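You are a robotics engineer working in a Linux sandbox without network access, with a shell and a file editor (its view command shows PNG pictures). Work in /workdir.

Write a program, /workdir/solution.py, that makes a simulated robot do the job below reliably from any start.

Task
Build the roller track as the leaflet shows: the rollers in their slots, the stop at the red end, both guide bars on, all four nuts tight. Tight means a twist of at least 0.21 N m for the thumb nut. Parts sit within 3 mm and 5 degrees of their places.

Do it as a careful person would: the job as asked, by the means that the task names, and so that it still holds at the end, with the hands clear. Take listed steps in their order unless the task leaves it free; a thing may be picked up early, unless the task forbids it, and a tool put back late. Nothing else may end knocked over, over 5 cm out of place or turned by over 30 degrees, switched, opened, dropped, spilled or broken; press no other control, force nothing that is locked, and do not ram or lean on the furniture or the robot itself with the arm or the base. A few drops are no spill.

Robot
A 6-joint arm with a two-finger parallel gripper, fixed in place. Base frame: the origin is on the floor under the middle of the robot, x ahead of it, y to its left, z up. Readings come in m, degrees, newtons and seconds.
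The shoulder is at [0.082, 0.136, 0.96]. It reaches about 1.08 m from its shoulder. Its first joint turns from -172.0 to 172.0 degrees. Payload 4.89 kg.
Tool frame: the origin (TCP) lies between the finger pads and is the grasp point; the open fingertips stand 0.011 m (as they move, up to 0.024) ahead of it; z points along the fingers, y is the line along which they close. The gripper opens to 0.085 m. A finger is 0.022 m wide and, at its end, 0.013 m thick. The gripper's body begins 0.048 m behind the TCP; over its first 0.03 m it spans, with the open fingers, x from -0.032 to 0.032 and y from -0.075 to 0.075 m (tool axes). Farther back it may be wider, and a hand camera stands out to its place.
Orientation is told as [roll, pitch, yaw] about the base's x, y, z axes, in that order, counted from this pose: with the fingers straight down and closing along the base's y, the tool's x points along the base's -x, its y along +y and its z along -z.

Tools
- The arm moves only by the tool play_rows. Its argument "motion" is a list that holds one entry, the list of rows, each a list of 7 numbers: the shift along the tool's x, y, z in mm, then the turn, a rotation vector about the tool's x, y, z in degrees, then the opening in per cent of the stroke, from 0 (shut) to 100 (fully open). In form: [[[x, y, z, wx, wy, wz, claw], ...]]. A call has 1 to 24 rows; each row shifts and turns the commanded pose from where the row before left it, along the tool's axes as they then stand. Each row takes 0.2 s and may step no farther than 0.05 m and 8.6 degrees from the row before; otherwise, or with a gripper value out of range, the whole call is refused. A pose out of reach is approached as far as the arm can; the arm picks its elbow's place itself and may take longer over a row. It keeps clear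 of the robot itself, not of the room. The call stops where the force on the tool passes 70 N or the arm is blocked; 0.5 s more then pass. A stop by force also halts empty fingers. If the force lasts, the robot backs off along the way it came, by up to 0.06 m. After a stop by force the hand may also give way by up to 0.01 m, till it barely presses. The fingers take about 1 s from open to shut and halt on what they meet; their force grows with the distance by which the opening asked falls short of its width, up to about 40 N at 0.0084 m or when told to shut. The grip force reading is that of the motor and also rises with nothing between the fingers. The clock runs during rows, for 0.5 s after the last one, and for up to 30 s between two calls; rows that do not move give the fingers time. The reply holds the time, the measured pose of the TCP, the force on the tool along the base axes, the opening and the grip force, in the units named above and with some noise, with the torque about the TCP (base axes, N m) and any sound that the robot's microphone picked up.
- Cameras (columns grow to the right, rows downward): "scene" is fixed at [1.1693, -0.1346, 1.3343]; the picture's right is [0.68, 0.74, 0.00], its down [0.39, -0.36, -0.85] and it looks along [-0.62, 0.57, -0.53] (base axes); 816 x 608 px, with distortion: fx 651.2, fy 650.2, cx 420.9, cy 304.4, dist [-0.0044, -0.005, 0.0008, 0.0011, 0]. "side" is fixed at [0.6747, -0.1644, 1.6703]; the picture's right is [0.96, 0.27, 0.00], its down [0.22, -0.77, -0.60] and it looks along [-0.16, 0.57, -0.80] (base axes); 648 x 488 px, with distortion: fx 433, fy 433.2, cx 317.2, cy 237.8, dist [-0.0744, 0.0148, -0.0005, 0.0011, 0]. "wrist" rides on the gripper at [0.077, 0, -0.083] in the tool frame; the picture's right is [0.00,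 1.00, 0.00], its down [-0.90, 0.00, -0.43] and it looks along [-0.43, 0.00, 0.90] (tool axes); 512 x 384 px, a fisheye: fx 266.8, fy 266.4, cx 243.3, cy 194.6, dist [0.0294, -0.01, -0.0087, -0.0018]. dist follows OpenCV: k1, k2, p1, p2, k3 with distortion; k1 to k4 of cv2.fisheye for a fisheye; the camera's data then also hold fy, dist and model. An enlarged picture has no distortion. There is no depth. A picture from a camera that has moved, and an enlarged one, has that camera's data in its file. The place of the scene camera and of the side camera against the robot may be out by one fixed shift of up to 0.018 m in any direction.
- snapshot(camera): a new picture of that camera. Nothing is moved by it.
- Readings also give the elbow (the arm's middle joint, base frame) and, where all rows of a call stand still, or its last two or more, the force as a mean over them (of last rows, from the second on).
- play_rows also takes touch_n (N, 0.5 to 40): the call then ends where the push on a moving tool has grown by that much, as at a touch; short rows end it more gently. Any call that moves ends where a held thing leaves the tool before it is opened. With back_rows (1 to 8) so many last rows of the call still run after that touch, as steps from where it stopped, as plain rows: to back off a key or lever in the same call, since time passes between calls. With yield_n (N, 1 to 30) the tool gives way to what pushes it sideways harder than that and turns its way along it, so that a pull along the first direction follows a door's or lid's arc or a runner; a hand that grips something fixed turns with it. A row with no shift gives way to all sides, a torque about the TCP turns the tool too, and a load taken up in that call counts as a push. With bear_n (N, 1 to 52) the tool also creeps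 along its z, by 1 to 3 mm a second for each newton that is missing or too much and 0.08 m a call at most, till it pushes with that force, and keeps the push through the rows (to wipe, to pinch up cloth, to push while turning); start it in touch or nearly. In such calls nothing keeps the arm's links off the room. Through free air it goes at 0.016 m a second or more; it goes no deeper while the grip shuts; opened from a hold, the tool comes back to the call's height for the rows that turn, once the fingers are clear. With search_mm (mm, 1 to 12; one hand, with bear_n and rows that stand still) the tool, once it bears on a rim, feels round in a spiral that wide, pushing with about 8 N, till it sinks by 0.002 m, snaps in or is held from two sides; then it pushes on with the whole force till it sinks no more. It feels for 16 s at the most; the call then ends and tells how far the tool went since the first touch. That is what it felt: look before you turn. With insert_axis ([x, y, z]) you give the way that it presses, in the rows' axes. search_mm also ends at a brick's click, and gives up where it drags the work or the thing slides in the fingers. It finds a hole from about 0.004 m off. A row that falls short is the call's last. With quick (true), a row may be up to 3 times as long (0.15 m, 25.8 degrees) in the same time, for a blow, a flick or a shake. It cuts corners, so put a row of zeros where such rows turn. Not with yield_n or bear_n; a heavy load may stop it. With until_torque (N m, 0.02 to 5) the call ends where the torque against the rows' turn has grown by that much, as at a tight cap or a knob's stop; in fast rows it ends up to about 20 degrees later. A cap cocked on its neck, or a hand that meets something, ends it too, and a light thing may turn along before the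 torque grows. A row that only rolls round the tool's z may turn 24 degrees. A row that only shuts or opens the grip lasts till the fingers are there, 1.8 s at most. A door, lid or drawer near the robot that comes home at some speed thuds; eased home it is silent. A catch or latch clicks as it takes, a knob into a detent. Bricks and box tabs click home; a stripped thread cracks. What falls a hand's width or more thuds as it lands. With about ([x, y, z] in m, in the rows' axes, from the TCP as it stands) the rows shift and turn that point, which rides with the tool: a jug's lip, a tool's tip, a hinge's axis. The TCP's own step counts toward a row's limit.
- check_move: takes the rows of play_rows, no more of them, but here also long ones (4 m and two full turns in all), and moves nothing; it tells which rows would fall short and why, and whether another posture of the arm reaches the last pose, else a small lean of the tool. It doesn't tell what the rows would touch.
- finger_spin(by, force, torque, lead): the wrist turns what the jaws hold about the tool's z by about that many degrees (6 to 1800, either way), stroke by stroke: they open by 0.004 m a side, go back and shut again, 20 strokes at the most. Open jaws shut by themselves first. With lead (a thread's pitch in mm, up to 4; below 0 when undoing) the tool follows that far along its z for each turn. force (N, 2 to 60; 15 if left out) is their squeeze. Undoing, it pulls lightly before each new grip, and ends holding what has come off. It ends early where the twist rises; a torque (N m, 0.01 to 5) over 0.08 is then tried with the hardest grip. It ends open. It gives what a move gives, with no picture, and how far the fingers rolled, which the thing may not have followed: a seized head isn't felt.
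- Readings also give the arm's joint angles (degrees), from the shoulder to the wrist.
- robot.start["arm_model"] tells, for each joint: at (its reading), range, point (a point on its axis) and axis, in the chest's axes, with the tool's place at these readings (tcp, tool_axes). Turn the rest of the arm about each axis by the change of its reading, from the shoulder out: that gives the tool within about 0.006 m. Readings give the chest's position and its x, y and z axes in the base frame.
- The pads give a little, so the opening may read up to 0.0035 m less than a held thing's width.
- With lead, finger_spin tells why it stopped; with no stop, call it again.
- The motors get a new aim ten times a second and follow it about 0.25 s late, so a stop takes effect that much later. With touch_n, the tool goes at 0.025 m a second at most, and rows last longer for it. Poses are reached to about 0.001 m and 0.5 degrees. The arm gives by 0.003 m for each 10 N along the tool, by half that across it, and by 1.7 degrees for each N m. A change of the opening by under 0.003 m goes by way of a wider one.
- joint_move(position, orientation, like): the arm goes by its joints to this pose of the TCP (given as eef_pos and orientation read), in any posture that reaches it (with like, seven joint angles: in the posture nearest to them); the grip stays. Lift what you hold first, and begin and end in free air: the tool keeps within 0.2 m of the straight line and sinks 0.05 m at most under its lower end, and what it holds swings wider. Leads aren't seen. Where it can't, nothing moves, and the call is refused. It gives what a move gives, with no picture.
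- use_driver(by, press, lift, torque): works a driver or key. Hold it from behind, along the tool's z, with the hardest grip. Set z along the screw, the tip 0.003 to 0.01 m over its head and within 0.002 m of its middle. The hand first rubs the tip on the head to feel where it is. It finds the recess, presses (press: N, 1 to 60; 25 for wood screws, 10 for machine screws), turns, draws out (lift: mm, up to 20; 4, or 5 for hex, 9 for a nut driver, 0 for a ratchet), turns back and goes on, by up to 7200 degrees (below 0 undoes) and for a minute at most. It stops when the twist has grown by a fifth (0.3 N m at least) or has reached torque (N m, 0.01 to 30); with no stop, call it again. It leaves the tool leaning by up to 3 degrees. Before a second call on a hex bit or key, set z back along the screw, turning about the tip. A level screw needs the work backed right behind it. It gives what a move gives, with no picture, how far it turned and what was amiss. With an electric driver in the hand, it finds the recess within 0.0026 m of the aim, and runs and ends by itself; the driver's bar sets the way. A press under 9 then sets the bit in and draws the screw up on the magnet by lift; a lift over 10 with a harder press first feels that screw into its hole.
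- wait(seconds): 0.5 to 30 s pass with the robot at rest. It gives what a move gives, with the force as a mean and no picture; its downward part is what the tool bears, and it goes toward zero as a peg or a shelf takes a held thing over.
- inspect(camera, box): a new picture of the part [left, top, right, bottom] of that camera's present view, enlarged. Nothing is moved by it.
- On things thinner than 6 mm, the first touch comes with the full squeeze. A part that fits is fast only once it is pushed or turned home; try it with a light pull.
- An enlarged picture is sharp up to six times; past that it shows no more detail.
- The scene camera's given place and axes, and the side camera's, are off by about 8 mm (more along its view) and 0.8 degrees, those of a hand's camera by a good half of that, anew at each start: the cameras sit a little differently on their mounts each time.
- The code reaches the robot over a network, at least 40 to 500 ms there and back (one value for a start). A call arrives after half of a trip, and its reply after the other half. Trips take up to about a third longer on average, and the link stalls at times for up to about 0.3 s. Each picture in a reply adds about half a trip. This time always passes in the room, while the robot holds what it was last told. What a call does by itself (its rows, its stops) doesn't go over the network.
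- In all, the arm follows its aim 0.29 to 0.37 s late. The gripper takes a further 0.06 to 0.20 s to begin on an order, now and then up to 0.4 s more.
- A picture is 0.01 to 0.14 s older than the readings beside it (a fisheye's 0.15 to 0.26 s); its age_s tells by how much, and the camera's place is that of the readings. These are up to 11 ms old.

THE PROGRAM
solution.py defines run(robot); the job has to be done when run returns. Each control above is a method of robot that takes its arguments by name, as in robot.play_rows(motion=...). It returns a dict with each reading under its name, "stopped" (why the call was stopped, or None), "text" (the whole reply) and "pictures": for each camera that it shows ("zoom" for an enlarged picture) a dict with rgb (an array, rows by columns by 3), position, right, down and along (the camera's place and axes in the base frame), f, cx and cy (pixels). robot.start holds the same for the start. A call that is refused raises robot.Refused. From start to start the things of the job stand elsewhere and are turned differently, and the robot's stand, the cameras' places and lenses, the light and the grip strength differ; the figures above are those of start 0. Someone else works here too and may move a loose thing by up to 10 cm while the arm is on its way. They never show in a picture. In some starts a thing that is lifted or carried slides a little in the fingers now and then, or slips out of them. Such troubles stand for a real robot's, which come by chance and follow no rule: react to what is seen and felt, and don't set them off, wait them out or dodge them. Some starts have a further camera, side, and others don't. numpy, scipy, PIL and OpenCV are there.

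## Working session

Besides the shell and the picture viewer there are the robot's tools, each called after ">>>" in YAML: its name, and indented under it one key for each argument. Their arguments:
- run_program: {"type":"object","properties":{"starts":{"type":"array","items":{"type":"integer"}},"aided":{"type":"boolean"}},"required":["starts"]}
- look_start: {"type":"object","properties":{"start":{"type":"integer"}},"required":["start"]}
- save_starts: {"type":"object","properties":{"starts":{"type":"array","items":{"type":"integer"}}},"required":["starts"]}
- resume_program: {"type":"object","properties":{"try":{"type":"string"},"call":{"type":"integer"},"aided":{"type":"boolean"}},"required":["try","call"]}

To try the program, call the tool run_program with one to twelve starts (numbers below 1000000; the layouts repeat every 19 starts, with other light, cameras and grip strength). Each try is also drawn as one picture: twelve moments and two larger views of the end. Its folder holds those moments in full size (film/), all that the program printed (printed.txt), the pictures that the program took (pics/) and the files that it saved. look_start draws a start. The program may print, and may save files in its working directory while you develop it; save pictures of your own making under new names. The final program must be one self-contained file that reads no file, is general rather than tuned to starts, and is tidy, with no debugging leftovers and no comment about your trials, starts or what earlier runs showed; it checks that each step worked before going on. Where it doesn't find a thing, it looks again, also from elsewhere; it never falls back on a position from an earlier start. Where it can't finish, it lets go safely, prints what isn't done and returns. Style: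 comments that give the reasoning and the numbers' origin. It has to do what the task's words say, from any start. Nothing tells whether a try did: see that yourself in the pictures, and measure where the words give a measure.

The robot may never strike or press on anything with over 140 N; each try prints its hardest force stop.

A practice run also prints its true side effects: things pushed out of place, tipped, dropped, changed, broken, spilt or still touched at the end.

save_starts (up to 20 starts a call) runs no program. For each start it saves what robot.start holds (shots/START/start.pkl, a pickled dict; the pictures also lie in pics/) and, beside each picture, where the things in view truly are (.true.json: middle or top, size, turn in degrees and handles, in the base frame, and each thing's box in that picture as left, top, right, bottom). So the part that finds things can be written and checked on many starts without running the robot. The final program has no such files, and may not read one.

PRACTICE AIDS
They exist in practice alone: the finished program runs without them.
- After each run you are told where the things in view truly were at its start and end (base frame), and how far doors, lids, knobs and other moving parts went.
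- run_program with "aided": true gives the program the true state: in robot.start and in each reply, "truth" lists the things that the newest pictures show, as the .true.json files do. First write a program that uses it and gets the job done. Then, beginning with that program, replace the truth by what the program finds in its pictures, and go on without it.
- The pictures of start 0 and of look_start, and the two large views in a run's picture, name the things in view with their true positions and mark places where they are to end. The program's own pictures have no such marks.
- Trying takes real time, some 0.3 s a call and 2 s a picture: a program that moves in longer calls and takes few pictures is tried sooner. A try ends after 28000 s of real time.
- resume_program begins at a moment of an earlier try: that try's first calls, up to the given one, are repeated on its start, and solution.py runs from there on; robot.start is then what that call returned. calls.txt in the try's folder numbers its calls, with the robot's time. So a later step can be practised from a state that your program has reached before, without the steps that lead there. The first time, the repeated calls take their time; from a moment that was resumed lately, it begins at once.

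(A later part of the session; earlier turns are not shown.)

>>> run_program:
  starts: [18,21,30,33,36,39,48,27]
  aided: true

```text
start 18: the program ran to its end; ended at 811 s after 412 calls; force stops 0; side effects: track guide1 is still touched; picture: runs/035_start18/film.png
truly, at the start (base frame, m): track roller middle [0.159, 0.752, 0.766], turned -52.0 degrees; track roller middle [0.193, 0.708, 0.766], turned -52.0 degrees; track roller middle [0.228, 0.664, 0.766], turned -52.0 degrees; track roller middle [0.262, 0.619, 0.766], turned -52.0 degrees; track roller middle [0.616, 0.245, 0.766], turned -33.0 degrees; track roller middle [0.663, 0.214, 0.766], turned -33.0 degrees; track roller middle [0.71, 0.184, 0.766], turned -33.0 degrees; track roller middle [0.875, 0.161, 0.752], turned 133.0 degrees; end stop middle [0.401, 0.816, 0.761], turned 107.0 degrees; guide bar middle [0.634, 0.59, 0.748], turned -47.0 degrees; guide bar middle [0.539, 0.566, 0.748], turned -42.0 degrees; thumb nut middle [0.729, 0.419, 0.749], turned 138.0 degrees; thumb nut middle [0.816, 0.335, 0.749], turned -113.0 degrees; thumb nut middle [0.842, 0.425, 0.749], turned -9.0 degrees; thumb nut middle [0.905, 0.478, 0.749], turned 34.0 degrees; roller holder middle [0.687, 0.199, 0.755], turned -33.0 degrees
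truly, at the end (base frame, m): track roller middle [0.328, 0.568, 0.776], turned -45.0 degrees; track roller middle [0.361, 0.538, 0.776], turned -45.0 degrees; track roller middle [0.392, 0.506, 0.776], turned -45.0 degrees; track roller middle [0.423, 0.473, 0.776], turned -45.0 degrees; track roller middle [0.456, 0.442, 0.776], turned -45.0 degrees; track roller middle [0.488, 0.41, 0.776], turned -45.0 degrees; track roller middle [0.519, 0.377, 0.776], turned -45.0 degrees; track roller middle [0.552, 0.347, 0.776], turned 135.0 degrees; end stop middle [0.584, 0.315, 0.793], turned 135.0 degrees; guide bar middle [0.392, 0.377, 0.793], turned -45.0 degrees; guide bar middle [0.519, 0.509, 0.854], turned -45.0 degrees; thumb nut middle [0.729, 0.419, 0.749], turned 138.0 degrees; thumb nut middle [0.816, 0.335, 0.749], turned -113.0 degrees; thumb nut middle [0.842, 0.425, 0.749], turned -9.0 degrees; thumb nut middle [0.905, 0.478, 0.749], turned 34.0 degrees; roller holder middle [0.687, 0.199, 0.755], turned -33.0 degrees
Beginning again with a guide bar: it does not go into its place
Not finished: there is no room to set a guide bar down. Still to be built in: guide bar, thumb nut, thumb nut, thumb nut, thumb nut.

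start 21: the program ran to its end; ended at 1862 s after 891 calls; force stops 0; side effects: none; picture: runs/035_start21/film.png
truly, at the start (base frame, m): track roller middle [0.118, 0.794, 0.752], turned 144.0 degrees; track roller middle [0.186, 0.702, 0.766], turned -49.0 degrees; track roller middle [0.223, 0.66, 0.766], turned -49.0 degrees; track roller middle [0.281, 0.577, 0.752], turned -40.0 degrees; track roller middle [0.681, 0.241, 0.766], turned -43.0 degrees; track roller middle [0.722, 0.203, 0.766], turned -43.0 degrees; track roller middle [0.763, 0.165, 0.766], turned -43.0 degrees; track roller middle [0.804, 0.127, 0.766], turned -43.0 degrees; end stop middle [0.446, 0.847, 0.761], turned -16.0 degrees; guide bar middle [0.598, 0.61, 0.748], turned 139.0 degrees; guide bar middle [0.532, 0.552, 0.748], turned -50.0 degrees; thumb nut middle [0.709, 0.372, 0.749], turned -108.0 degrees; thumb nut middle [0.848, 0.347, 0.749], turned -178.0 degrees; thumb nut middle [0.78, 0.428, 0.749], turned -30.0 degrees; thumb nut middle [0.907, 0.226, 0.749], turned -130.0 degrees; roller holder middle [0.743, 0.184, 0.755], turned -43.0 degrees
truly, at the end (base frame, m): track roller middle [0.328, 0.568, 0.776], turned 135.0 degrees; track roller middle [0.36, 0.537, 0.776], turned -45.0 degrees; track roller middle [0.392, 0.504, 0.776], turned -45.0 degrees; track roller middle [0.424, 0.473, 0.776], turned -45.0 degrees; track roller middle [0.455, 0.441, 0.776], turned -45.0 degrees; track roller middle [0.487, 0.41, 0.776], turned -45.0 degrees; track roller middle [0.519, 0.377, 0.776], turned -45.0 degrees; track roller middle [0.551, 0.345, 0.776], turned -45.0 degrees; end stop middle [0.583, 0.314, 0.793], turned -45.0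 degrees; guide bar middle [0.391, 0.377, 0.793], turned 135.0 degrees; guide bar middle [0.52, 0.507, 0.793], turned -45.0 degrees; thumb nut middle [0.632, 0.395, 0.81], turned -164.0 degrees; thumb nut middle [0.409, 0.618, 0.81], turned 141.0 degrees; thumb nut middle [0.503, 0.266, 0.81], turned -143.0 degrees; thumb nut middle [0.28, 0.489, 0.81], turned -169.0 degrees; roller holder middle [0.743, 0.184, 0.755], turned -43.0 degrees

start 30: the program ran to its end; ended at 1887 s after 989 calls; force stops 0; side effects: none; picture: runs/035_start30/film.png
truly, at the start (base frame, m): track roller middle [0.031, 0.817, 0.752], turned -68.0 degrees; track roller middle [0.028, 0.661, 0.766], turned -48.0 degrees; track roller middle [0.066, 0.62, 0.766], turned -48.0 degrees; track roller middle [0.104, 0.579, 0.766], turned -48.0 degrees; track roller middle [0.457, 0.183, 0.766], turned -44.0 degrees; track roller middle [0.498, 0.144, 0.766], turned -44.0 degrees; track roller middle [0.538, 0.105, 0.766], turned -44.0 degrees; track roller middle [0.675, 0.132, 0.752], turned 161.0 degrees; end stop middle [0.258, 0.832, 0.761], turned -80.0 degrees; guide bar middle [0.416, 0.586, 0.748], turned -45.0 degrees; guide bar middle [0.35, 0.576, 0.748], turned -46.0 degrees; thumb nut middle [0.551, 0.334, 0.749], turned -152.0 degrees; thumb nut middle [0.509, 0.31, 0.749], turned -44.0 degrees; thumb nut middle [0.65, 0.26, 0.749], turned 85.0 degrees; thumb nut middle [0.736, 0.313, 0.749], turned 140.0 degrees; leaflet middle [0.628, 0.659, 0.873], turned -45.0 degrees
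truly, at the end (base frame, m): track roller middle [0.151, 0.534, 0.776], turned -45.0 degrees; track roller middle [0.183, 0.502, 0.776], turned -45.0 degrees; track roller middle [0.215, 0.47, 0.776], turned -45.0 degrees; track roller middle [0.246, 0.438, 0.776], turned -45.0 degrees; track roller middle [0.279, 0.407, 0.776], turned -45.0 degrees; track roller middle [0.311, 0.375, 0.776], turned -45.0 degrees; track roller middle [0.342, 0.343, 0.776], turned -45.0 degrees; track roller middle [0.375, 0.312, 0.776], turned 135.0 degrees; end stop middle [0.406, 0.28, 0.793], turned -45.0 degrees; guide bar middle [0.214, 0.342, 0.793], turned -45.0 degrees; guide bar middle [0.344, 0.471, 0.793], turned -45.0 degrees; thumb nut middle [0.326, 0.231, 0.81], turned 102.0 degrees; thumb nut middle [0.455, 0.36, 0.81], turned -123.0 degrees; thumb nut middle [0.232, 0.582, 0.81], turned 52.0 degrees; thumb nut middle [0.104, 0.454, 0.81], turned 103.0 degrees; roller holder middle [0.518, 0.125, 0.755], turned -44.0 degrees
Beginning again with a roller: stopped in row 6: the held thing left the tool; the commanded pose is now the measured one
Beginning again with a roller: stopped in row 14: the held thing left the tool; the commanded pose is now the measured one

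start 33: the program ran to its end; ended at 1760 s after 858 calls; force stops 0; side effects: none; picture: runs/035_start33/film.png
truly, at the start (base frame, m): track roller middle [0.117, 0.664, 0.755], turned 99.0 degrees; track roller middle [0.218, 0.609, 0.766], turned -50.0 degrees; track roller middle [0.254, 0.566, 0.766], turned -50.0 degrees; track roller middle [0.29, 0.523, 0.766], turned -50.0 degrees; track roller middle [0.646, 0.189, 0.766], turned -54.0 degrees; track roller middle [0.679, 0.144, 0.766], turned -54.0 degrees; track roller middle [0.712, 0.099, 0.766], turned -54.0 degrees; track roller middle [0.828, 0.064, 0.752], turned -62.0 degrees; end stop middle [0.359, 0.867, 0.761], turned -171.0 degrees; guide bar middle [0.575, 0.553, 0.748], turned -48.0 degrees; guide bar middle [0.513, 0.52, 0.748], turned -48.0 degrees; thumb nut middle [0.747, 0.368, 0.749], turned -77.0 degrees; thumb nut middle [0.739, 0.299, 0.749], turned -162.0 degrees; thumb nut middle [0.831, 0.402, 0.749], turned 81.0 degrees; thumb nut middle [0.913, 0.336, 0.749], turned 51.0 degrees; roller holder middle [0.236, 0.587, 0.755], turned -50.0 degrees
truly, at the end (base frame, m): track roller middle [0.329, 0.497, 0.776], turned 135.0 degrees; track roller middle [0.361, 0.467, 0.776], turned -45.0 degrees; track roller middle [0.392, 0.435, 0.776], turned -45.0 degrees; track roller middle [0.425, 0.403, 0.776], turned -45.0 degrees; track roller middle [0.455, 0.371, 0.776], turned -45.0 degrees; track roller middle [0.488, 0.339, 0.776], turned -45.0 degrees; track roller middle [0.52, 0.307, 0.776], turned -45.0 degrees; track roller middle [0.551, 0.276, 0.776], turned -45.0 degrees; end stop middle [0.585, 0.245, 0.793], turned 135.0 degrees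; guide bar middle [0.393, 0.307, 0.793], turned -45.0 degrees; guide bar middle [0.521, 0.436, 0.793], turned -45.0 degrees; thumb nut middle [0.503, 0.196, 0.81], turned 169.0 degrees; thumb nut middle [0.632, 0.324, 0.81], turned 161.0 degrees; thumb nut middle [0.409, 0.547, 0.81], turned 44.0 degrees; thumb nut middle [0.28, 0.418, 0.81], turned 12.0 degrees; roller holder middle [0.698, 0.12, 0.755], turned -55.0 degrees

start 36: the program ran to its end; ended at 1766 s after 857 calls; force stops 0; side effects: none; picture: runs/035_start36/film.png
truly, at the start (base frame, m): track roller middle [0.021, 0.757, 0.752], turned -46.0 degrees; track roller middle [0.09, 0.667, 0.766], turned -45.0 degrees; track roller middle [0.129, 0.627, 0.766], turned -45.0 degrees; track roller middle [0.188, 0.552, 0.752], turned 130.0 degrees; track roller middle [0.508, 0.204, 0.766], turned -38.0 degrees; track roller middle [0.552, 0.17, 0.766], turned -38.0 degrees; track roller middle [0.596, 0.135, 0.766], turned -38.0 degrees; track roller middle [0.711, 0.14, 0.752], turned 139.0 degrees; end stop middle [0.23, 0.827, 0.761], turned 83.0 degrees; guide bar middle [0.554, 0.579, 0.748], turned -44.0 degrees; guide bar middle [0.445, 0.565, 0.748], turned -39.0 degrees; thumb nut middle [0.691, 0.353, 0.749], turned 112.0 degrees; thumb nut middle [0.704, 0.296, 0.749], turned 128.0 degrees; thumb nut middle [0.78, 0.475, 0.749], turned -35.0 degrees; thumb nut middle [0.825, 0.378, 0.749], turned 176.0 degrees; roller holder middle [0.574, 0.153, 0.755], turned -38.0 degrees
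truly, at the end (base frame, m): track roller middle [0.222, 0.533, 0.776], turned -45.0 degrees; track roller middle [0.254, 0.502, 0.776], turned -45.0 degrees; track roller middle [0.285, 0.469, 0.776], turned -45.0 degrees; track roller middle [0.317, 0.438, 0.776], turned 135.0 degrees; track roller middle [0.349, 0.406, 0.776], turned -45.0 degrees; track roller middle [0.381, 0.374, 0.776], turned -45.0 degrees; track roller middle [0.414, 0.342, 0.776], turned -45.0 degrees; track roller middle [0.446, 0.312, 0.776], turned 135.0 degrees; end stop middle [0.477, 0.279, 0.793], turned 135.0 degrees; guide bar middle [0.285, 0.342, 0.793], turned -45.0 degrees; guide bar middle [0.414, 0.47, 0.793], turned -45.0 degrees; thumb nut middle [0.526, 0.36, 0.81], turned 66.0 degrees; thumb nut middle [0.397, 0.231, 0.81], turned 12.0 degrees; thumb nut middle [0.303, 0.582, 0.81], turned -77.0 degrees; thumb nut middle [0.174, 0.454, 0.81], turned 135.0 degrees; roller holder middle [0.574, 0.153, 0.755], turned -38.0 degrees

start 39: the program ran to its end; ended at 1940 s after 989 calls; force stops 0; side effects: none; picture: runs/035_start39/film.png
truly, at the start (base frame, m): track roller middle [0.179, 0.707, 0.756], turned -81.0 degrees; track roller middle [0.289, 0.677, 0.766], turned -42.0 degrees; track roller middle [0.33, 0.64, 0.766], turned -42.0 degrees; track roller middle [0.372, 0.602, 0.766], turned -42.0 degrees; track roller middle [0.711, 0.271, 0.766], turned -46.0 degrees; track roller middle [0.75, 0.231, 0.766], turned -46.0 degrees; track roller middle [0.79, 0.191, 0.766], turned -46.0 degrees; track roller middle [0.926, 0.143, 0.752], turned 123.0 degrees; end stop middle [0.475, 0.886, 0.761], turned 64.0 degrees; guide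 bar middle [0.706, 0.561, 0.748], turned -44.0 degrees; guide bar middle [0.642, 0.566, 0.748], turned -45.0 degrees; thumb nut middle [0.844, 0.369, 0.749], turned 45.0 degrees; thumb nut middle [0.877, 0.311, 0.749], turned -122.0 degrees; thumb nut middle [1.003, 0.483, 0.749], turned -88.0 degrees; thumb nut middle [0.955, 0.451, 0.749], turned 131.0 degrees
truly, at the end (base frame, m): track roller middle [0.399, 0.57, 0.776], turned -45.0 degrees; track roller middle [0.431, 0.538, 0.776], turned -45.0 degrees; track roller middle [0.463, 0.506, 0.776], turned -45.0 degrees; track roller middle [0.494, 0.473, 0.776], turned -45.0 degrees; track roller middle [0.527, 0.443, 0.776], turned -45.0 degrees; track roller middle [0.558, 0.41, 0.776], turned -45.0 degrees; track roller middle [0.59, 0.378, 0.776], turned -45.0 degrees; track roller middle [0.622, 0.346, 0.776], turned 135.0 degrees; end stop middle [0.654, 0.314, 0.793], turned 135.0 degrees; guide bar middle [0.462, 0.378, 0.793], turned -45.0 degrees; guide bar middle [0.592, 0.506, 0.793], turned -45.0 degrees; thumb nut middle [0.702, 0.395, 0.81], turned -8.0 degrees; thumb nut middle [0.574, 0.266, 0.81], turned 126.0 degrees; thumb nut middle [0.48, 0.618, 0.81], turned -143.0 degrees; thumb nut middle [0.351, 0.489, 0.81], turned 79.0 degrees; roller holder middle [0.77, 0.211, 0.755], turned -46.0 degrees
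Beginning again with a roller: stopped in row 6: the held thing left the tool; the commanded pose is now the measured one
Beginning again with a thumb nut: stopped in row 24: the held thing left the tool; the commanded pose is now the measured one
solution.py:1388: UserWarning: Gimbal lock detected. Setting third angle to zero since it is not possible to uniquely determine all angles.
  located = self.locate(kind, rough)
solution.py:1392: UserWarning: Gimbal lock detected. Setting third angle to zero since it is not possible to uniquely determine all angles.
  if not self.pick(lying, rough, view):

start 48: the program ran to its end; ended at 1724 s after 850 calls; force stops 0; side effects: none; picture: runs/035_start48/film.png
truly, at the start (base frame, m): track roller middle [0.115, 0.644, 0.766], turned -50.0 degrees; track roller middle [0.151, 0.601, 0.766], turned -50.0 degrees; track roller middle [0.187, 0.557, 0.766], turned -50.0 degrees; track roller middle [0.222, 0.514, 0.766], turned -50.0 degrees; track roller middle [0.604, 0.123, 0.766], turned -40.0 degrees; track roller middle [0.647, 0.086, 0.766], turned -40.0 degrees; track roller middle [0.69, 0.05, 0.766], turned -40.0 degrees; track roller middle [0.734, -0.049, 0.752], turned -31.0 degrees; end stop middle [0.274, 0.785, 0.761], turned 131.0 degrees; guide bar middle [0.61, 0.444, 0.748], turned -42.0 degrees; guide bar middle [0.487, 0.471, 0.748], turned -47.0 degrees; thumb nut middle [0.711, 0.249, 0.749], turned -108.0 degrees; thumb nut middle [0.788, 0.181, 0.749], turned 109.0 degrees; thumb nut middle [0.786, 0.401, 0.749], turned 9.0 degrees; thumb nut middle [0.857, 0.137, 0.749], turned 176.0 degrees; roller holder middle [0.169, 0.579, 0.755], turned -50.0 degrees
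truly, at the end (base frame, m): track roller middle [0.294, 0.464, 0.776], turned -45.0 degrees; track roller middle [0.324, 0.431, 0.776], turned -45.0 degrees; track roller middle [0.356, 0.4, 0.776], turned -45.0 degrees; track roller middle [0.389, 0.368, 0.776], turned -45.0 degrees; track roller middle [0.42, 0.336, 0.776], turned -45.0 degrees; track roller middle [0.451, 0.304, 0.776], turned -45.0 degrees; track roller middle [0.484, 0.272, 0.776], turned -45.0 degrees; track roller middle [0.516, 0.241, 0.776], turned -45.0 degrees; end stop middle [0.548, 0.209, 0.793], turned 135.0 degrees; guide bar middle [0.356, 0.273, 0.793], turned -45.0 degrees; guide bar middle [0.484, 0.401, 0.793], turned -45.0 degrees; thumb nut middle [0.596, 0.289, 0.81], turned -147.0 degrees; thumb nut middle [0.468, 0.16, 0.81], turned -6.0 degrees; thumb nut middle [0.374, 0.512, 0.81], turned -31.0 degrees; thumb nut middle [0.245, 0.383, 0.81], turned 136.0 degrees; roller holder middle [0.668, 0.068, 0.755], turned -40.0 degrees

start 27: the program ran to its end; ended at 1625 s after 850 calls; force stops 0; side effects: none; picture: runs/035_start27/film.png
truly, at the start (base frame, m): track roller middle [0.088, 0.68, 0.766], turned -48.0 degrees; track roller middle [0.126, 0.638, 0.766], turned -48.0 degrees; track roller middle [0.163, 0.597, 0.766], turned -48.0 degrees; track roller middle [0.301, 0.484, 0.757], turned 5.0 degrees; track roller middle [0.538, 0.183, 0.766], turned -46.0 degrees; track roller middle [0.577, 0.143, 0.766], turned -46.0 degrees; track roller middle [0.616, 0.103, 0.766], turned -46.0 degrees; track roller middle [0.713, 0.055, 0.752], turned -57.0 degrees; end stop middle [0.393, 0.775, 0.761], turned -47.0 degrees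; guide bar middle [0.521, 0.552, 0.748], turned -50.0 degrees; guide bar middle [0.461, 0.517, 0.748], turned -47.0 degrees; thumb nut middle [0.698, 0.26, 0.749], turned 135.0 degrees; thumb nut middle [0.759, 0.358, 0.749], turned 126.0 degrees; thumb nut middle [0.651, 0.335, 0.749], turned -112.0 degrees; thumb nut middle [0.84, 0.236, 0.749], turned 42.0 degrees; roller holder middle [0.144, 0.618, 0.755], turned -48.0 degrees
truly, at the end (base frame, m): track roller middle [0.257, 0.499, 0.776], turned -45.0 degrees; track roller middle [0.29, 0.467, 0.776], turned -45.0 degrees; track roller middle [0.322, 0.435, 0.776], turned -45.0 degrees; track roller middle [0.354, 0.403, 0.776], turned -45.0 degrees; track roller middle [0.385, 0.371, 0.776], turned -45.0 degrees; track roller middle [0.417, 0.339, 0.776], turned -45.0 degrees; track roller middle [0.449, 0.307, 0.776], turned -45.0 degrees; track roller middle [0.482, 0.277, 0.776], turned -45.0 degrees; end stop middle [0.513, 0.244, 0.793], turned -45.0 degrees; guide bar middle [0.321, 0.307, 0.793], turned -45.0 degrees; guide bar middle [0.45, 0.435, 0.793], turned -45.0 degrees; thumb nut middle [0.432, 0.196, 0.81], turned 19.0 degrees; thumb nut middle [0.338, 0.547, 0.81], turned 83.0 degrees; thumb nut middle [0.561, 0.324, 0.81], turned 179.0 degrees; thumb nut middle [0.21, 0.418, 0.81], turned 2.0 degrees; roller holder middle [0.597, 0.123, 0.755], turned -46.0 degrees
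```

```bash
cd /workdir
dev/lg.sh runs/035_* | cut -c1-1100; tail -32 runs/035_start18/log.txt | cut -c1-170
```

```text
== runs/035_start18 built 10 top/turns/past grip 0
agree 0.59 | #1 survey [8 1 2 4]  | #11 seat [-0.7 0.38 29.43] | #11 search [-0.63 0.31 29.43] | #11 seat [0.76 -0.69 28.11] | #11 search [0.13 0.94 6.91] | #11 in hand [-114.2 -0.4 17.9] [-180.0 4.1 -179.8] 20.4 was [-112.6 -0.0 21.7 -180.0 0.1] | #11 seat [0.36 0.71 26.89] | #11 search [0.36 0.0 26.69] | #11 in hand [-113.7 -0.1 16.5] [179.9 4.0 -180.0] 20.4 was [-112.6 -0.0 21.7 -180.0 0.1] | #11 seat [-0.41 0.43 28.26] | #11 search [-0.69 0.29 28.16] | #11 MISHAP it does not go into its place [109.6 91.6 137.9] [180.0 -4.0 -0.3] 20.4 797.8 | #11 FAILED there is no room to set a guide bar down
== runs/035_start21 built 15 top/turns/past 78.9/28/42 79.0/36/38 79.0/23/40 78.7/35/40 grip 31.8
agree 0.68 | #1 survey [8 1 2 4]  | #1 in hand [-1.6 -0.3 20.5] [-179.9 16.8 -179.0] 24.9 was [-0.3 0.0 19.5 -180.0 -0.2] | #5 seat [0.39 0.21 7.44] | #5 search [-0.04 0.07 1.94] | #9 seat [0.07 -0.22 7.3] | #9 search [-0.15 -0.15 0.2] | #10 seat [0.16 -0.12 24.35] | #10 search [0.23 -0.04 1.85] | #11 drag [ 2.41 27.9 0. ] [ 1.58 27.58 0.1 ] [-1.8 | #11 seat [0.21 0.14 19.33] | #11 search [-0.63 -0.14 10.83] | #11 in hand [-67.2 -0.0 13.9] [-180.0 4.4 179.9] 20.0 was [-67.9 0.0 17.5 -180.0 0.4] | #12 seat [1.03 -0.17 6.9] | #12 search [0.04 0.96 -0.3] | #13 seat [1.19 0.36 6.9] | #13 search [-0.09 0.93 -0.0] | #14 seat [-0.37 0.66 5.6] | #14 search [-0.37 1.8 -1.2] | #15 seat [-0.26 -0.48 6.6] | #15 search [-0.11 1.08 -0.5]
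== runs/035_start27 built 15 top/turns/past 79.0/18/39 78.8/25/40 78.9/20/43 78.9/41/39 grip 41.8
agree 0.57 | #1 survey [8 1 2 4] 
== runs/035_start30 built 15 top/turns/past 78.7/47+25/34 79.0/40/32 78.8/30/35 79.0/47+47+9/37 grip 21.3
agree 0.70 | #1 survey [8 1 2 4]  | #2 MISHAP stopped in row 6: the held thing left the tool; th [-301.5 -0.4 98.1] [-179.8 0.1 -92.6] 0.1 159.6 | #2 survey [7 1 2 4]  | #4 MISHAP stopped in row 14: the held thing left the tool; t [-178.6 20.8 112.2] [-179.7 5.0 90.0] 0.0 327.6 | #4 survey [6 1 2 4]  | #9 in hand [0.9 -0.0 26.5] [-180.0 -0.1 179.9] 16.0 was [0.2 -0.0 21.7 -180.0 -0.2] | #11 near None grasp [-67.5 -0.0 18.4] [180.0 0.0 180.0] 32.0 t0 | #11 near None grasp [-67.5 0.0 18.4] [180.0 0.0 180.0] 32.0 t0 | #11 near None grasp [-67.5 -0.0 18.4] [180.0 0.0 180.0] 32.0 t0 | #11 near None grasp [-67.5 0.0 18.4] [180.0 0.0 180.0] 32.0 t0
== runs/035_start33 built 15 top/turns/past 78.9/39/36 79.0/29/39 78.8/31/40 78.9/36/37 grip 28.6
agree 0.57 | #1 survey [8 1 2 4]  | #5 seat [0.39 -0.78 2.35] | #8 take [-1.33 -0.64 -24.2] | #11 seat [-0.5 -0.02 2.12]
== runs/035_start36 built 15 top/turns/past 79.0/24/31 78.8/33/40 78.8/31/41 78.9/34/40 grip 40.3
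agree 0.70 | #1 survey [8 2 2 4]  | #1 take [-0.65 0.25 -3.23] | #2 seat [0.09 -0.23 15.03] | #2 search [-0.27 -0.16 0.43] | #6 seat [-0.08 -0.01 9.39] | #6 search [0.07 -0.16 0.59] | #8 sits roller [-2.0 -0.6 -4.5] [0.0 2.0 0.1] | #14 seat [0.05 -0.17 6.7] | #14 search [-0.59 0.75 -0.0] | #15 seat [-0.02 0.34 6.5] | #15 search [-0.59 1.47 -1.1]
== runs/035_start39 built 15 top/turns/past 78.8/21/38 79.0/42/38 78.9/36/40 78.7/27/41 grip 26.4
agree 0.82 | #1 survey [8 2 2 4]  | #1 seat [-0.42 -0.74 2.07] | #2 seat [-0.35 -0.42 8.07] | #2 search [-0.21 0.99 0.57] | #3 MISHAP stopped in row 6: the held thing left the tool; th [-334.0 -0.6 97.7] [180.0 -0.2 -87.3] 0.0 213.1 | #3 survey [6 2 2 4]  | #10 seat [-0.98 -0.13 18.12] | #10 search [-0.34 -0.48 0.22] | #11 seat [1.04 -1.63 27.45] | #11 search [0.55 0.7 2.95] | #14 MISHAP stopped in row 24: the held thing left the tool; t [-152.7 127.1 150.6] [-176.1 -24.6 66.5] 0.0 1263.5 | #14 survey [0 0 0 1]  | #15 survey [0 0 0 0]  | #15 take [-2.28 1.86 -2.14] | #15 SET DOWN [-103.7 198.2 9.0] [0.0 0.0 0.0] [-89.9 198.2 25.6] [-180.0 -50.0 -180.0]
== runs/035_start48 built 15 top/turns/past 78.9/41/38 78.8/20/40 79.1/44/39 78.8/25/40 grip 27.8
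agree 0.58 | #1 survey [8 2 2 4]  | #10 seat [0.5 0.17 28.15] | #10 search [0.29 1.09 0.95] | #11 drag [ 0.74 22.99 0. ] [ 0.2 22.61 -0.1 ] [-2.7 | #11 seat [0.31 -0.08 11.9] | #11 search [0.31 0.21 1.5] | #12 empty 0.1 | #13 seat [0.81 0.09 6.1] | #13 search [1.17 0.31 -0.2] | #15 seat [-0.25 -0.38 6.9] | #15 search [0.81 0.4 -0.4]
shows roller 3095 1.0
shows roller 2978 1.0
shows roller 3038 1.0
shows end stop 3330 1.0
  trial True 0.0 0.22
locate guide bar True [21.8 231.2 8.0] [0.0 0.0 177.6] [21.6 231.4 8.0] [0.0 0.0 177.6]
near [21.6 231.1 8.0] [0.0 0.0 177.6] grasp [-67.5 0.0 18.4] [180.0 0.0 180.0] 32.0
take: miss [ 0.09  0.3  -0.04] [ 0.  -0.1 -0.7] None
lifted [-67.6 -0.0 18.0] [-180.0 0.1 -180.0] 20.0 34.9 [-0.07  0.09 -1.22]
in hand [-68.4 -0.2 17.7] [-180.0 0.2 -179.9] 20.0
seat [0.52 0.17 0.16] [ 0.7 -0.1 -0.3] [-0.14 -0.19  0.  ] touched
shows guide bar 13243 1.0
BUILT guide bar 679.6
  trial True 0.0 0.22
locate guide bar True [-29.5 147.4 8.0] [0.0 0.0 -176.6] [-27.9 147.3 8.0] [0.0 0.0 -176.6]
near [-27.9 147.0 9.1] [0.0 0.4 -176.5] grasp [-112.5 -2.8 21.6] [172.0 0.0 180.0] 26.0
take: miss [-0.5   0.48  0.69] [0.7 0.8 0.7] None
lifted [-112.6 -0.0 21.7] [-180.0 0.1 -180.0] 20.8 35.0 [-0.28 -0.08 -0.97]
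in hand [-113.8 0.3 22.2] [179.9 0.8 -180.0] 20.8
seat [-0.7   0.38 29.43] [ 0.3 -0.4 -0.3] [-0.03 -0.06  0.03] touched
search [-0.63  0.31 29.43] [-1.1  0.4  0.7] stopped in row 3: the force on the tool changed by as much as was asked; the commanded pose now lies on the row's line, as far
in hand [-113.7 0.4 22.7] [179.9 0.7 180.0] 20.8
seat [ 0.76 -0.69 28.11] [-0.5 -0.3 -0.8] [-0.12 -0.1  -0.02] touched
search [0.13 0.94 6.91] [-0.5 -0.7  0.2] stopped in row 10: the force on the tool changed by as much as was asked; the commanded pose now lies on the row's line, as far a
in hand [-114.2 -0.4 17.9] [-180.0 4.1 -179.8] 20.4
seat [ 0.36  0.71 26.89] [ 0.2 -0.3 -1.1] [-0.12 -0.12  0.01] touched
search [ 0.36  0.   26.69] [ 0.4  0.2 -0.1] stopped in row 4: the force on the tool changed by as much as was asked; the commanded pose now lies on the row's line, as far
in hand [-113.7 -0.1 16.5] [179.9 4.0 -180.0] 20.4
seat [-0.41  0.43 28.26] [-0.5 -0.6  0.1] [-0.14 -0.09  0.  ] touched
search [-0.69  0.29 28.16] [-0.3  0.6 -0.2] stopped in row 4: the force on the tool changed by as much as was asked; the commanded pose now lies on the row's line, as far
MISHAP it does not go into its place [109.6 91.6 137.9] [180.0 -4.0 -0.3] 20.4 797.8
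FAILED there is no room to set a guide bar down
```

```bash
cd /workdir && tail -62 runs/035_start18/calls.txt | grep -n -v play_rows; ls runs/035_start18/pics | grep png | tail -9 | tr '\n' ' '; grep -n -B3 -A1 "near None" runs/035_start30/log.txt | cut -c1-150 | head -30;  grep -n -A4 "near.*67.5" runs/035_start30/log.txt | tail -6 | cut -c1-150; ls runs/035_start30/pics | grep png | sed -n 95,135p | tr '\n' ' '
```

```text
1:351 688.8 s snapshot
4:354 695.8 s inspect
20:370 725.4 s inspect
31:381 744.4 s inspect
40:390 761.8 s inspect
51:401 781.2 s inspect
383_zoom.png 393_zoom.png 396_wrist.png 398_wrist.png 402_zoom.png 418_zoom.png 430_zoom.png 439_zoom.png 451_zoom.png 120-BUILT guide bar 737.6
121-  trial True 0.0 0.29
122-locate guide bar True [-70.2 169.9 8.0] [0.0 0.0 -1.0] [-71.0 169.8 8.0] [0.0 0.0 -1.0]
123:near None grasp [-67.5 -0.0 18.4] [180.0 0.0 180.0] 32.0
124-  trial True 0.0 0.27
125-locate guide bar True [-70.0 169.5 8.0] [0.0 0.0 -1.1] [-71.1 169.6 8.0] [0.0 0.0 -1.0]
126:near None grasp [-67.5 0.0 18.4] [180.0 0.0 180.0] 32.0
127-  trial True 0.0 0.28
128-locate guide bar True [-69.8 169.5 8.0] [0.0 0.0 -1.0] [-70.8 169.5 8.0] [0.0 0.0 -1.0]
129:near None grasp [-67.5 -0.0 18.4] [180.0 0.0 180.0] 32.0
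130-  trial True 0.0 0.26
131-locate guide bar True [-69.9 169.7 8.0] [0.0 0.0 -1.0] [-70.7 169.7 8.0] [0.0 0.0 -1.0]
132:near None grasp [-67.5 0.0 18.4] [180.0 0.0 180.0] 32.0
133-  trial True 0.0 0.27
134-locate guide bar True [-69.9 169.6 8.0] [0.0 0.0 -1.0] [-70.3 169.6 8.0] [0.0 0.0 -1.0]
135:near [-69.3 169.7 7.8] [-0.0 0.1 -1.1] grasp [-67.5 0.0 18.4] [180.0 0.0 180.0] 32.0
136-take: miss [ 0.59  0.23 -0.6 ] [-0.1  0.1  0. ] None
137-lifted [-67.7 -0.0 18.7] [-180.0 0.0 -180.0] 20.1 20.8 [ 0.12  0.01 -0.86]
138-in hand [-67.3 0.2 18.4] [180.0 0.3 179.8] 20.1
139-seat [0.7  0.6  1.51] [0.3 0.3 0.3] [0.04 0.03 0.01] touched
474_wrist.png 477_wrist.png 480_zoom.png 483_wrist.png 485_wrist.png 488_zoom.png 491_wrist.png 493_wrist.png 496_zoom.png 499_wrist.png 501_wrist.png 505_zoom.png 508_wrist.png 510_wrist.png 513_zoom.png 525_zoom.png 536_zoom.png 539_wrist.png 541_wrist.png 544_zoom.png 555_zoom.png 566_zoom.png 674_wrist.png 676_wrist.png 679_zoom.png 691_zoom.png 701_zoom.png 791_wrist.png 793_wrist.png 796_zoom.png 805_zoom.png 815_zoom.png 909_wrist.png 911_wrist.png 914_zoom.png 923_zoom.png 933_zoom.png 
```

```bash
cd /workdir && wc -l src/*.py && ls dev runs | head -200
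```

```text
  155 src/00_head.py
  120 src/10_camera.py
  157 src/20_arm.py
  345 src/25_parts.py
  158 src/30_frame.py
  112 src/40_room.py
  238 src/50_bench.py
  190 src/55_pick.py
  243 src/60_job.py
 1718 total
dev:
base.py
lg.sh
mont.py
off.py
old_60.py
p1.py
p2.py
p3.py
p4.py
p5.py
p_flip.py
p_flip2.py
p_hand.py
p_lag.py
p_look.py
p_notight.py
p_nut.py
p_resume.py
p_t1.py
p_t2.py
sol_018.py
sol_020.py
sol_026.py
sol_027.py
sol_032.py
sol_035.py
sol_good.py
sub.py
survey_view.py
t1.py
t10.py
t11.py
t12.py
t13.py
t14.py
t15.py
t16.py
t17.py
t18.py
t19.py
t2.py
t20.py
t21.py
t22.py
t23.py
t24.py
t25.py
t26.py
t27.py
t28.py
t29.py
t3.py
t30.py
t31.py
t32.py
t33.py
t34.py
t4.py
t40.py
t41.py
t5.py
t6.py
t7.py
t8.py
t9.py
tri.py
truth.py

runs:
002_start1
003_start1
004_start1
005_start1
006_start0
006_start1
006_start2
006_start3
006_start4
006_start5
006_start6
006_start7
006_start8
006_start9
007_start10
007_start11
007_start12
007_start13
007_start14
007_start15
007_start16
007_start17
007_start18
008_start1
009_start0
009_start1
009_start13
009_start16
009_start17
009_start2
009_start3
009_start8
010_start4
011_start4
012_start4
013_start4
014_start4
015_start4
016_start4
017_start4
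018_start4
019_start0
019_start1
019_start2
019_start3
020_start1
020_start10
020_start3
020_start5
020_start6
020_start7
020_start8
020_start9
021_start5
022_start5
023_start5
024_start5
025_start11
025_start2
026_start0
026_start12
026_start13
026_start14
026_start16
026_start17
027_start1
027_start15
027_start18
027_start3
027_start6
027_start9
028_start6
029_start4
030_start4
031_start4
032_start15
032_start18
032_start21
032_start24
032_start26
032_start6
033_start15
034_start24
035_start18
035_start21
035_start27
035_start30
035_start33
035_start36
035_start39
035_start48
```

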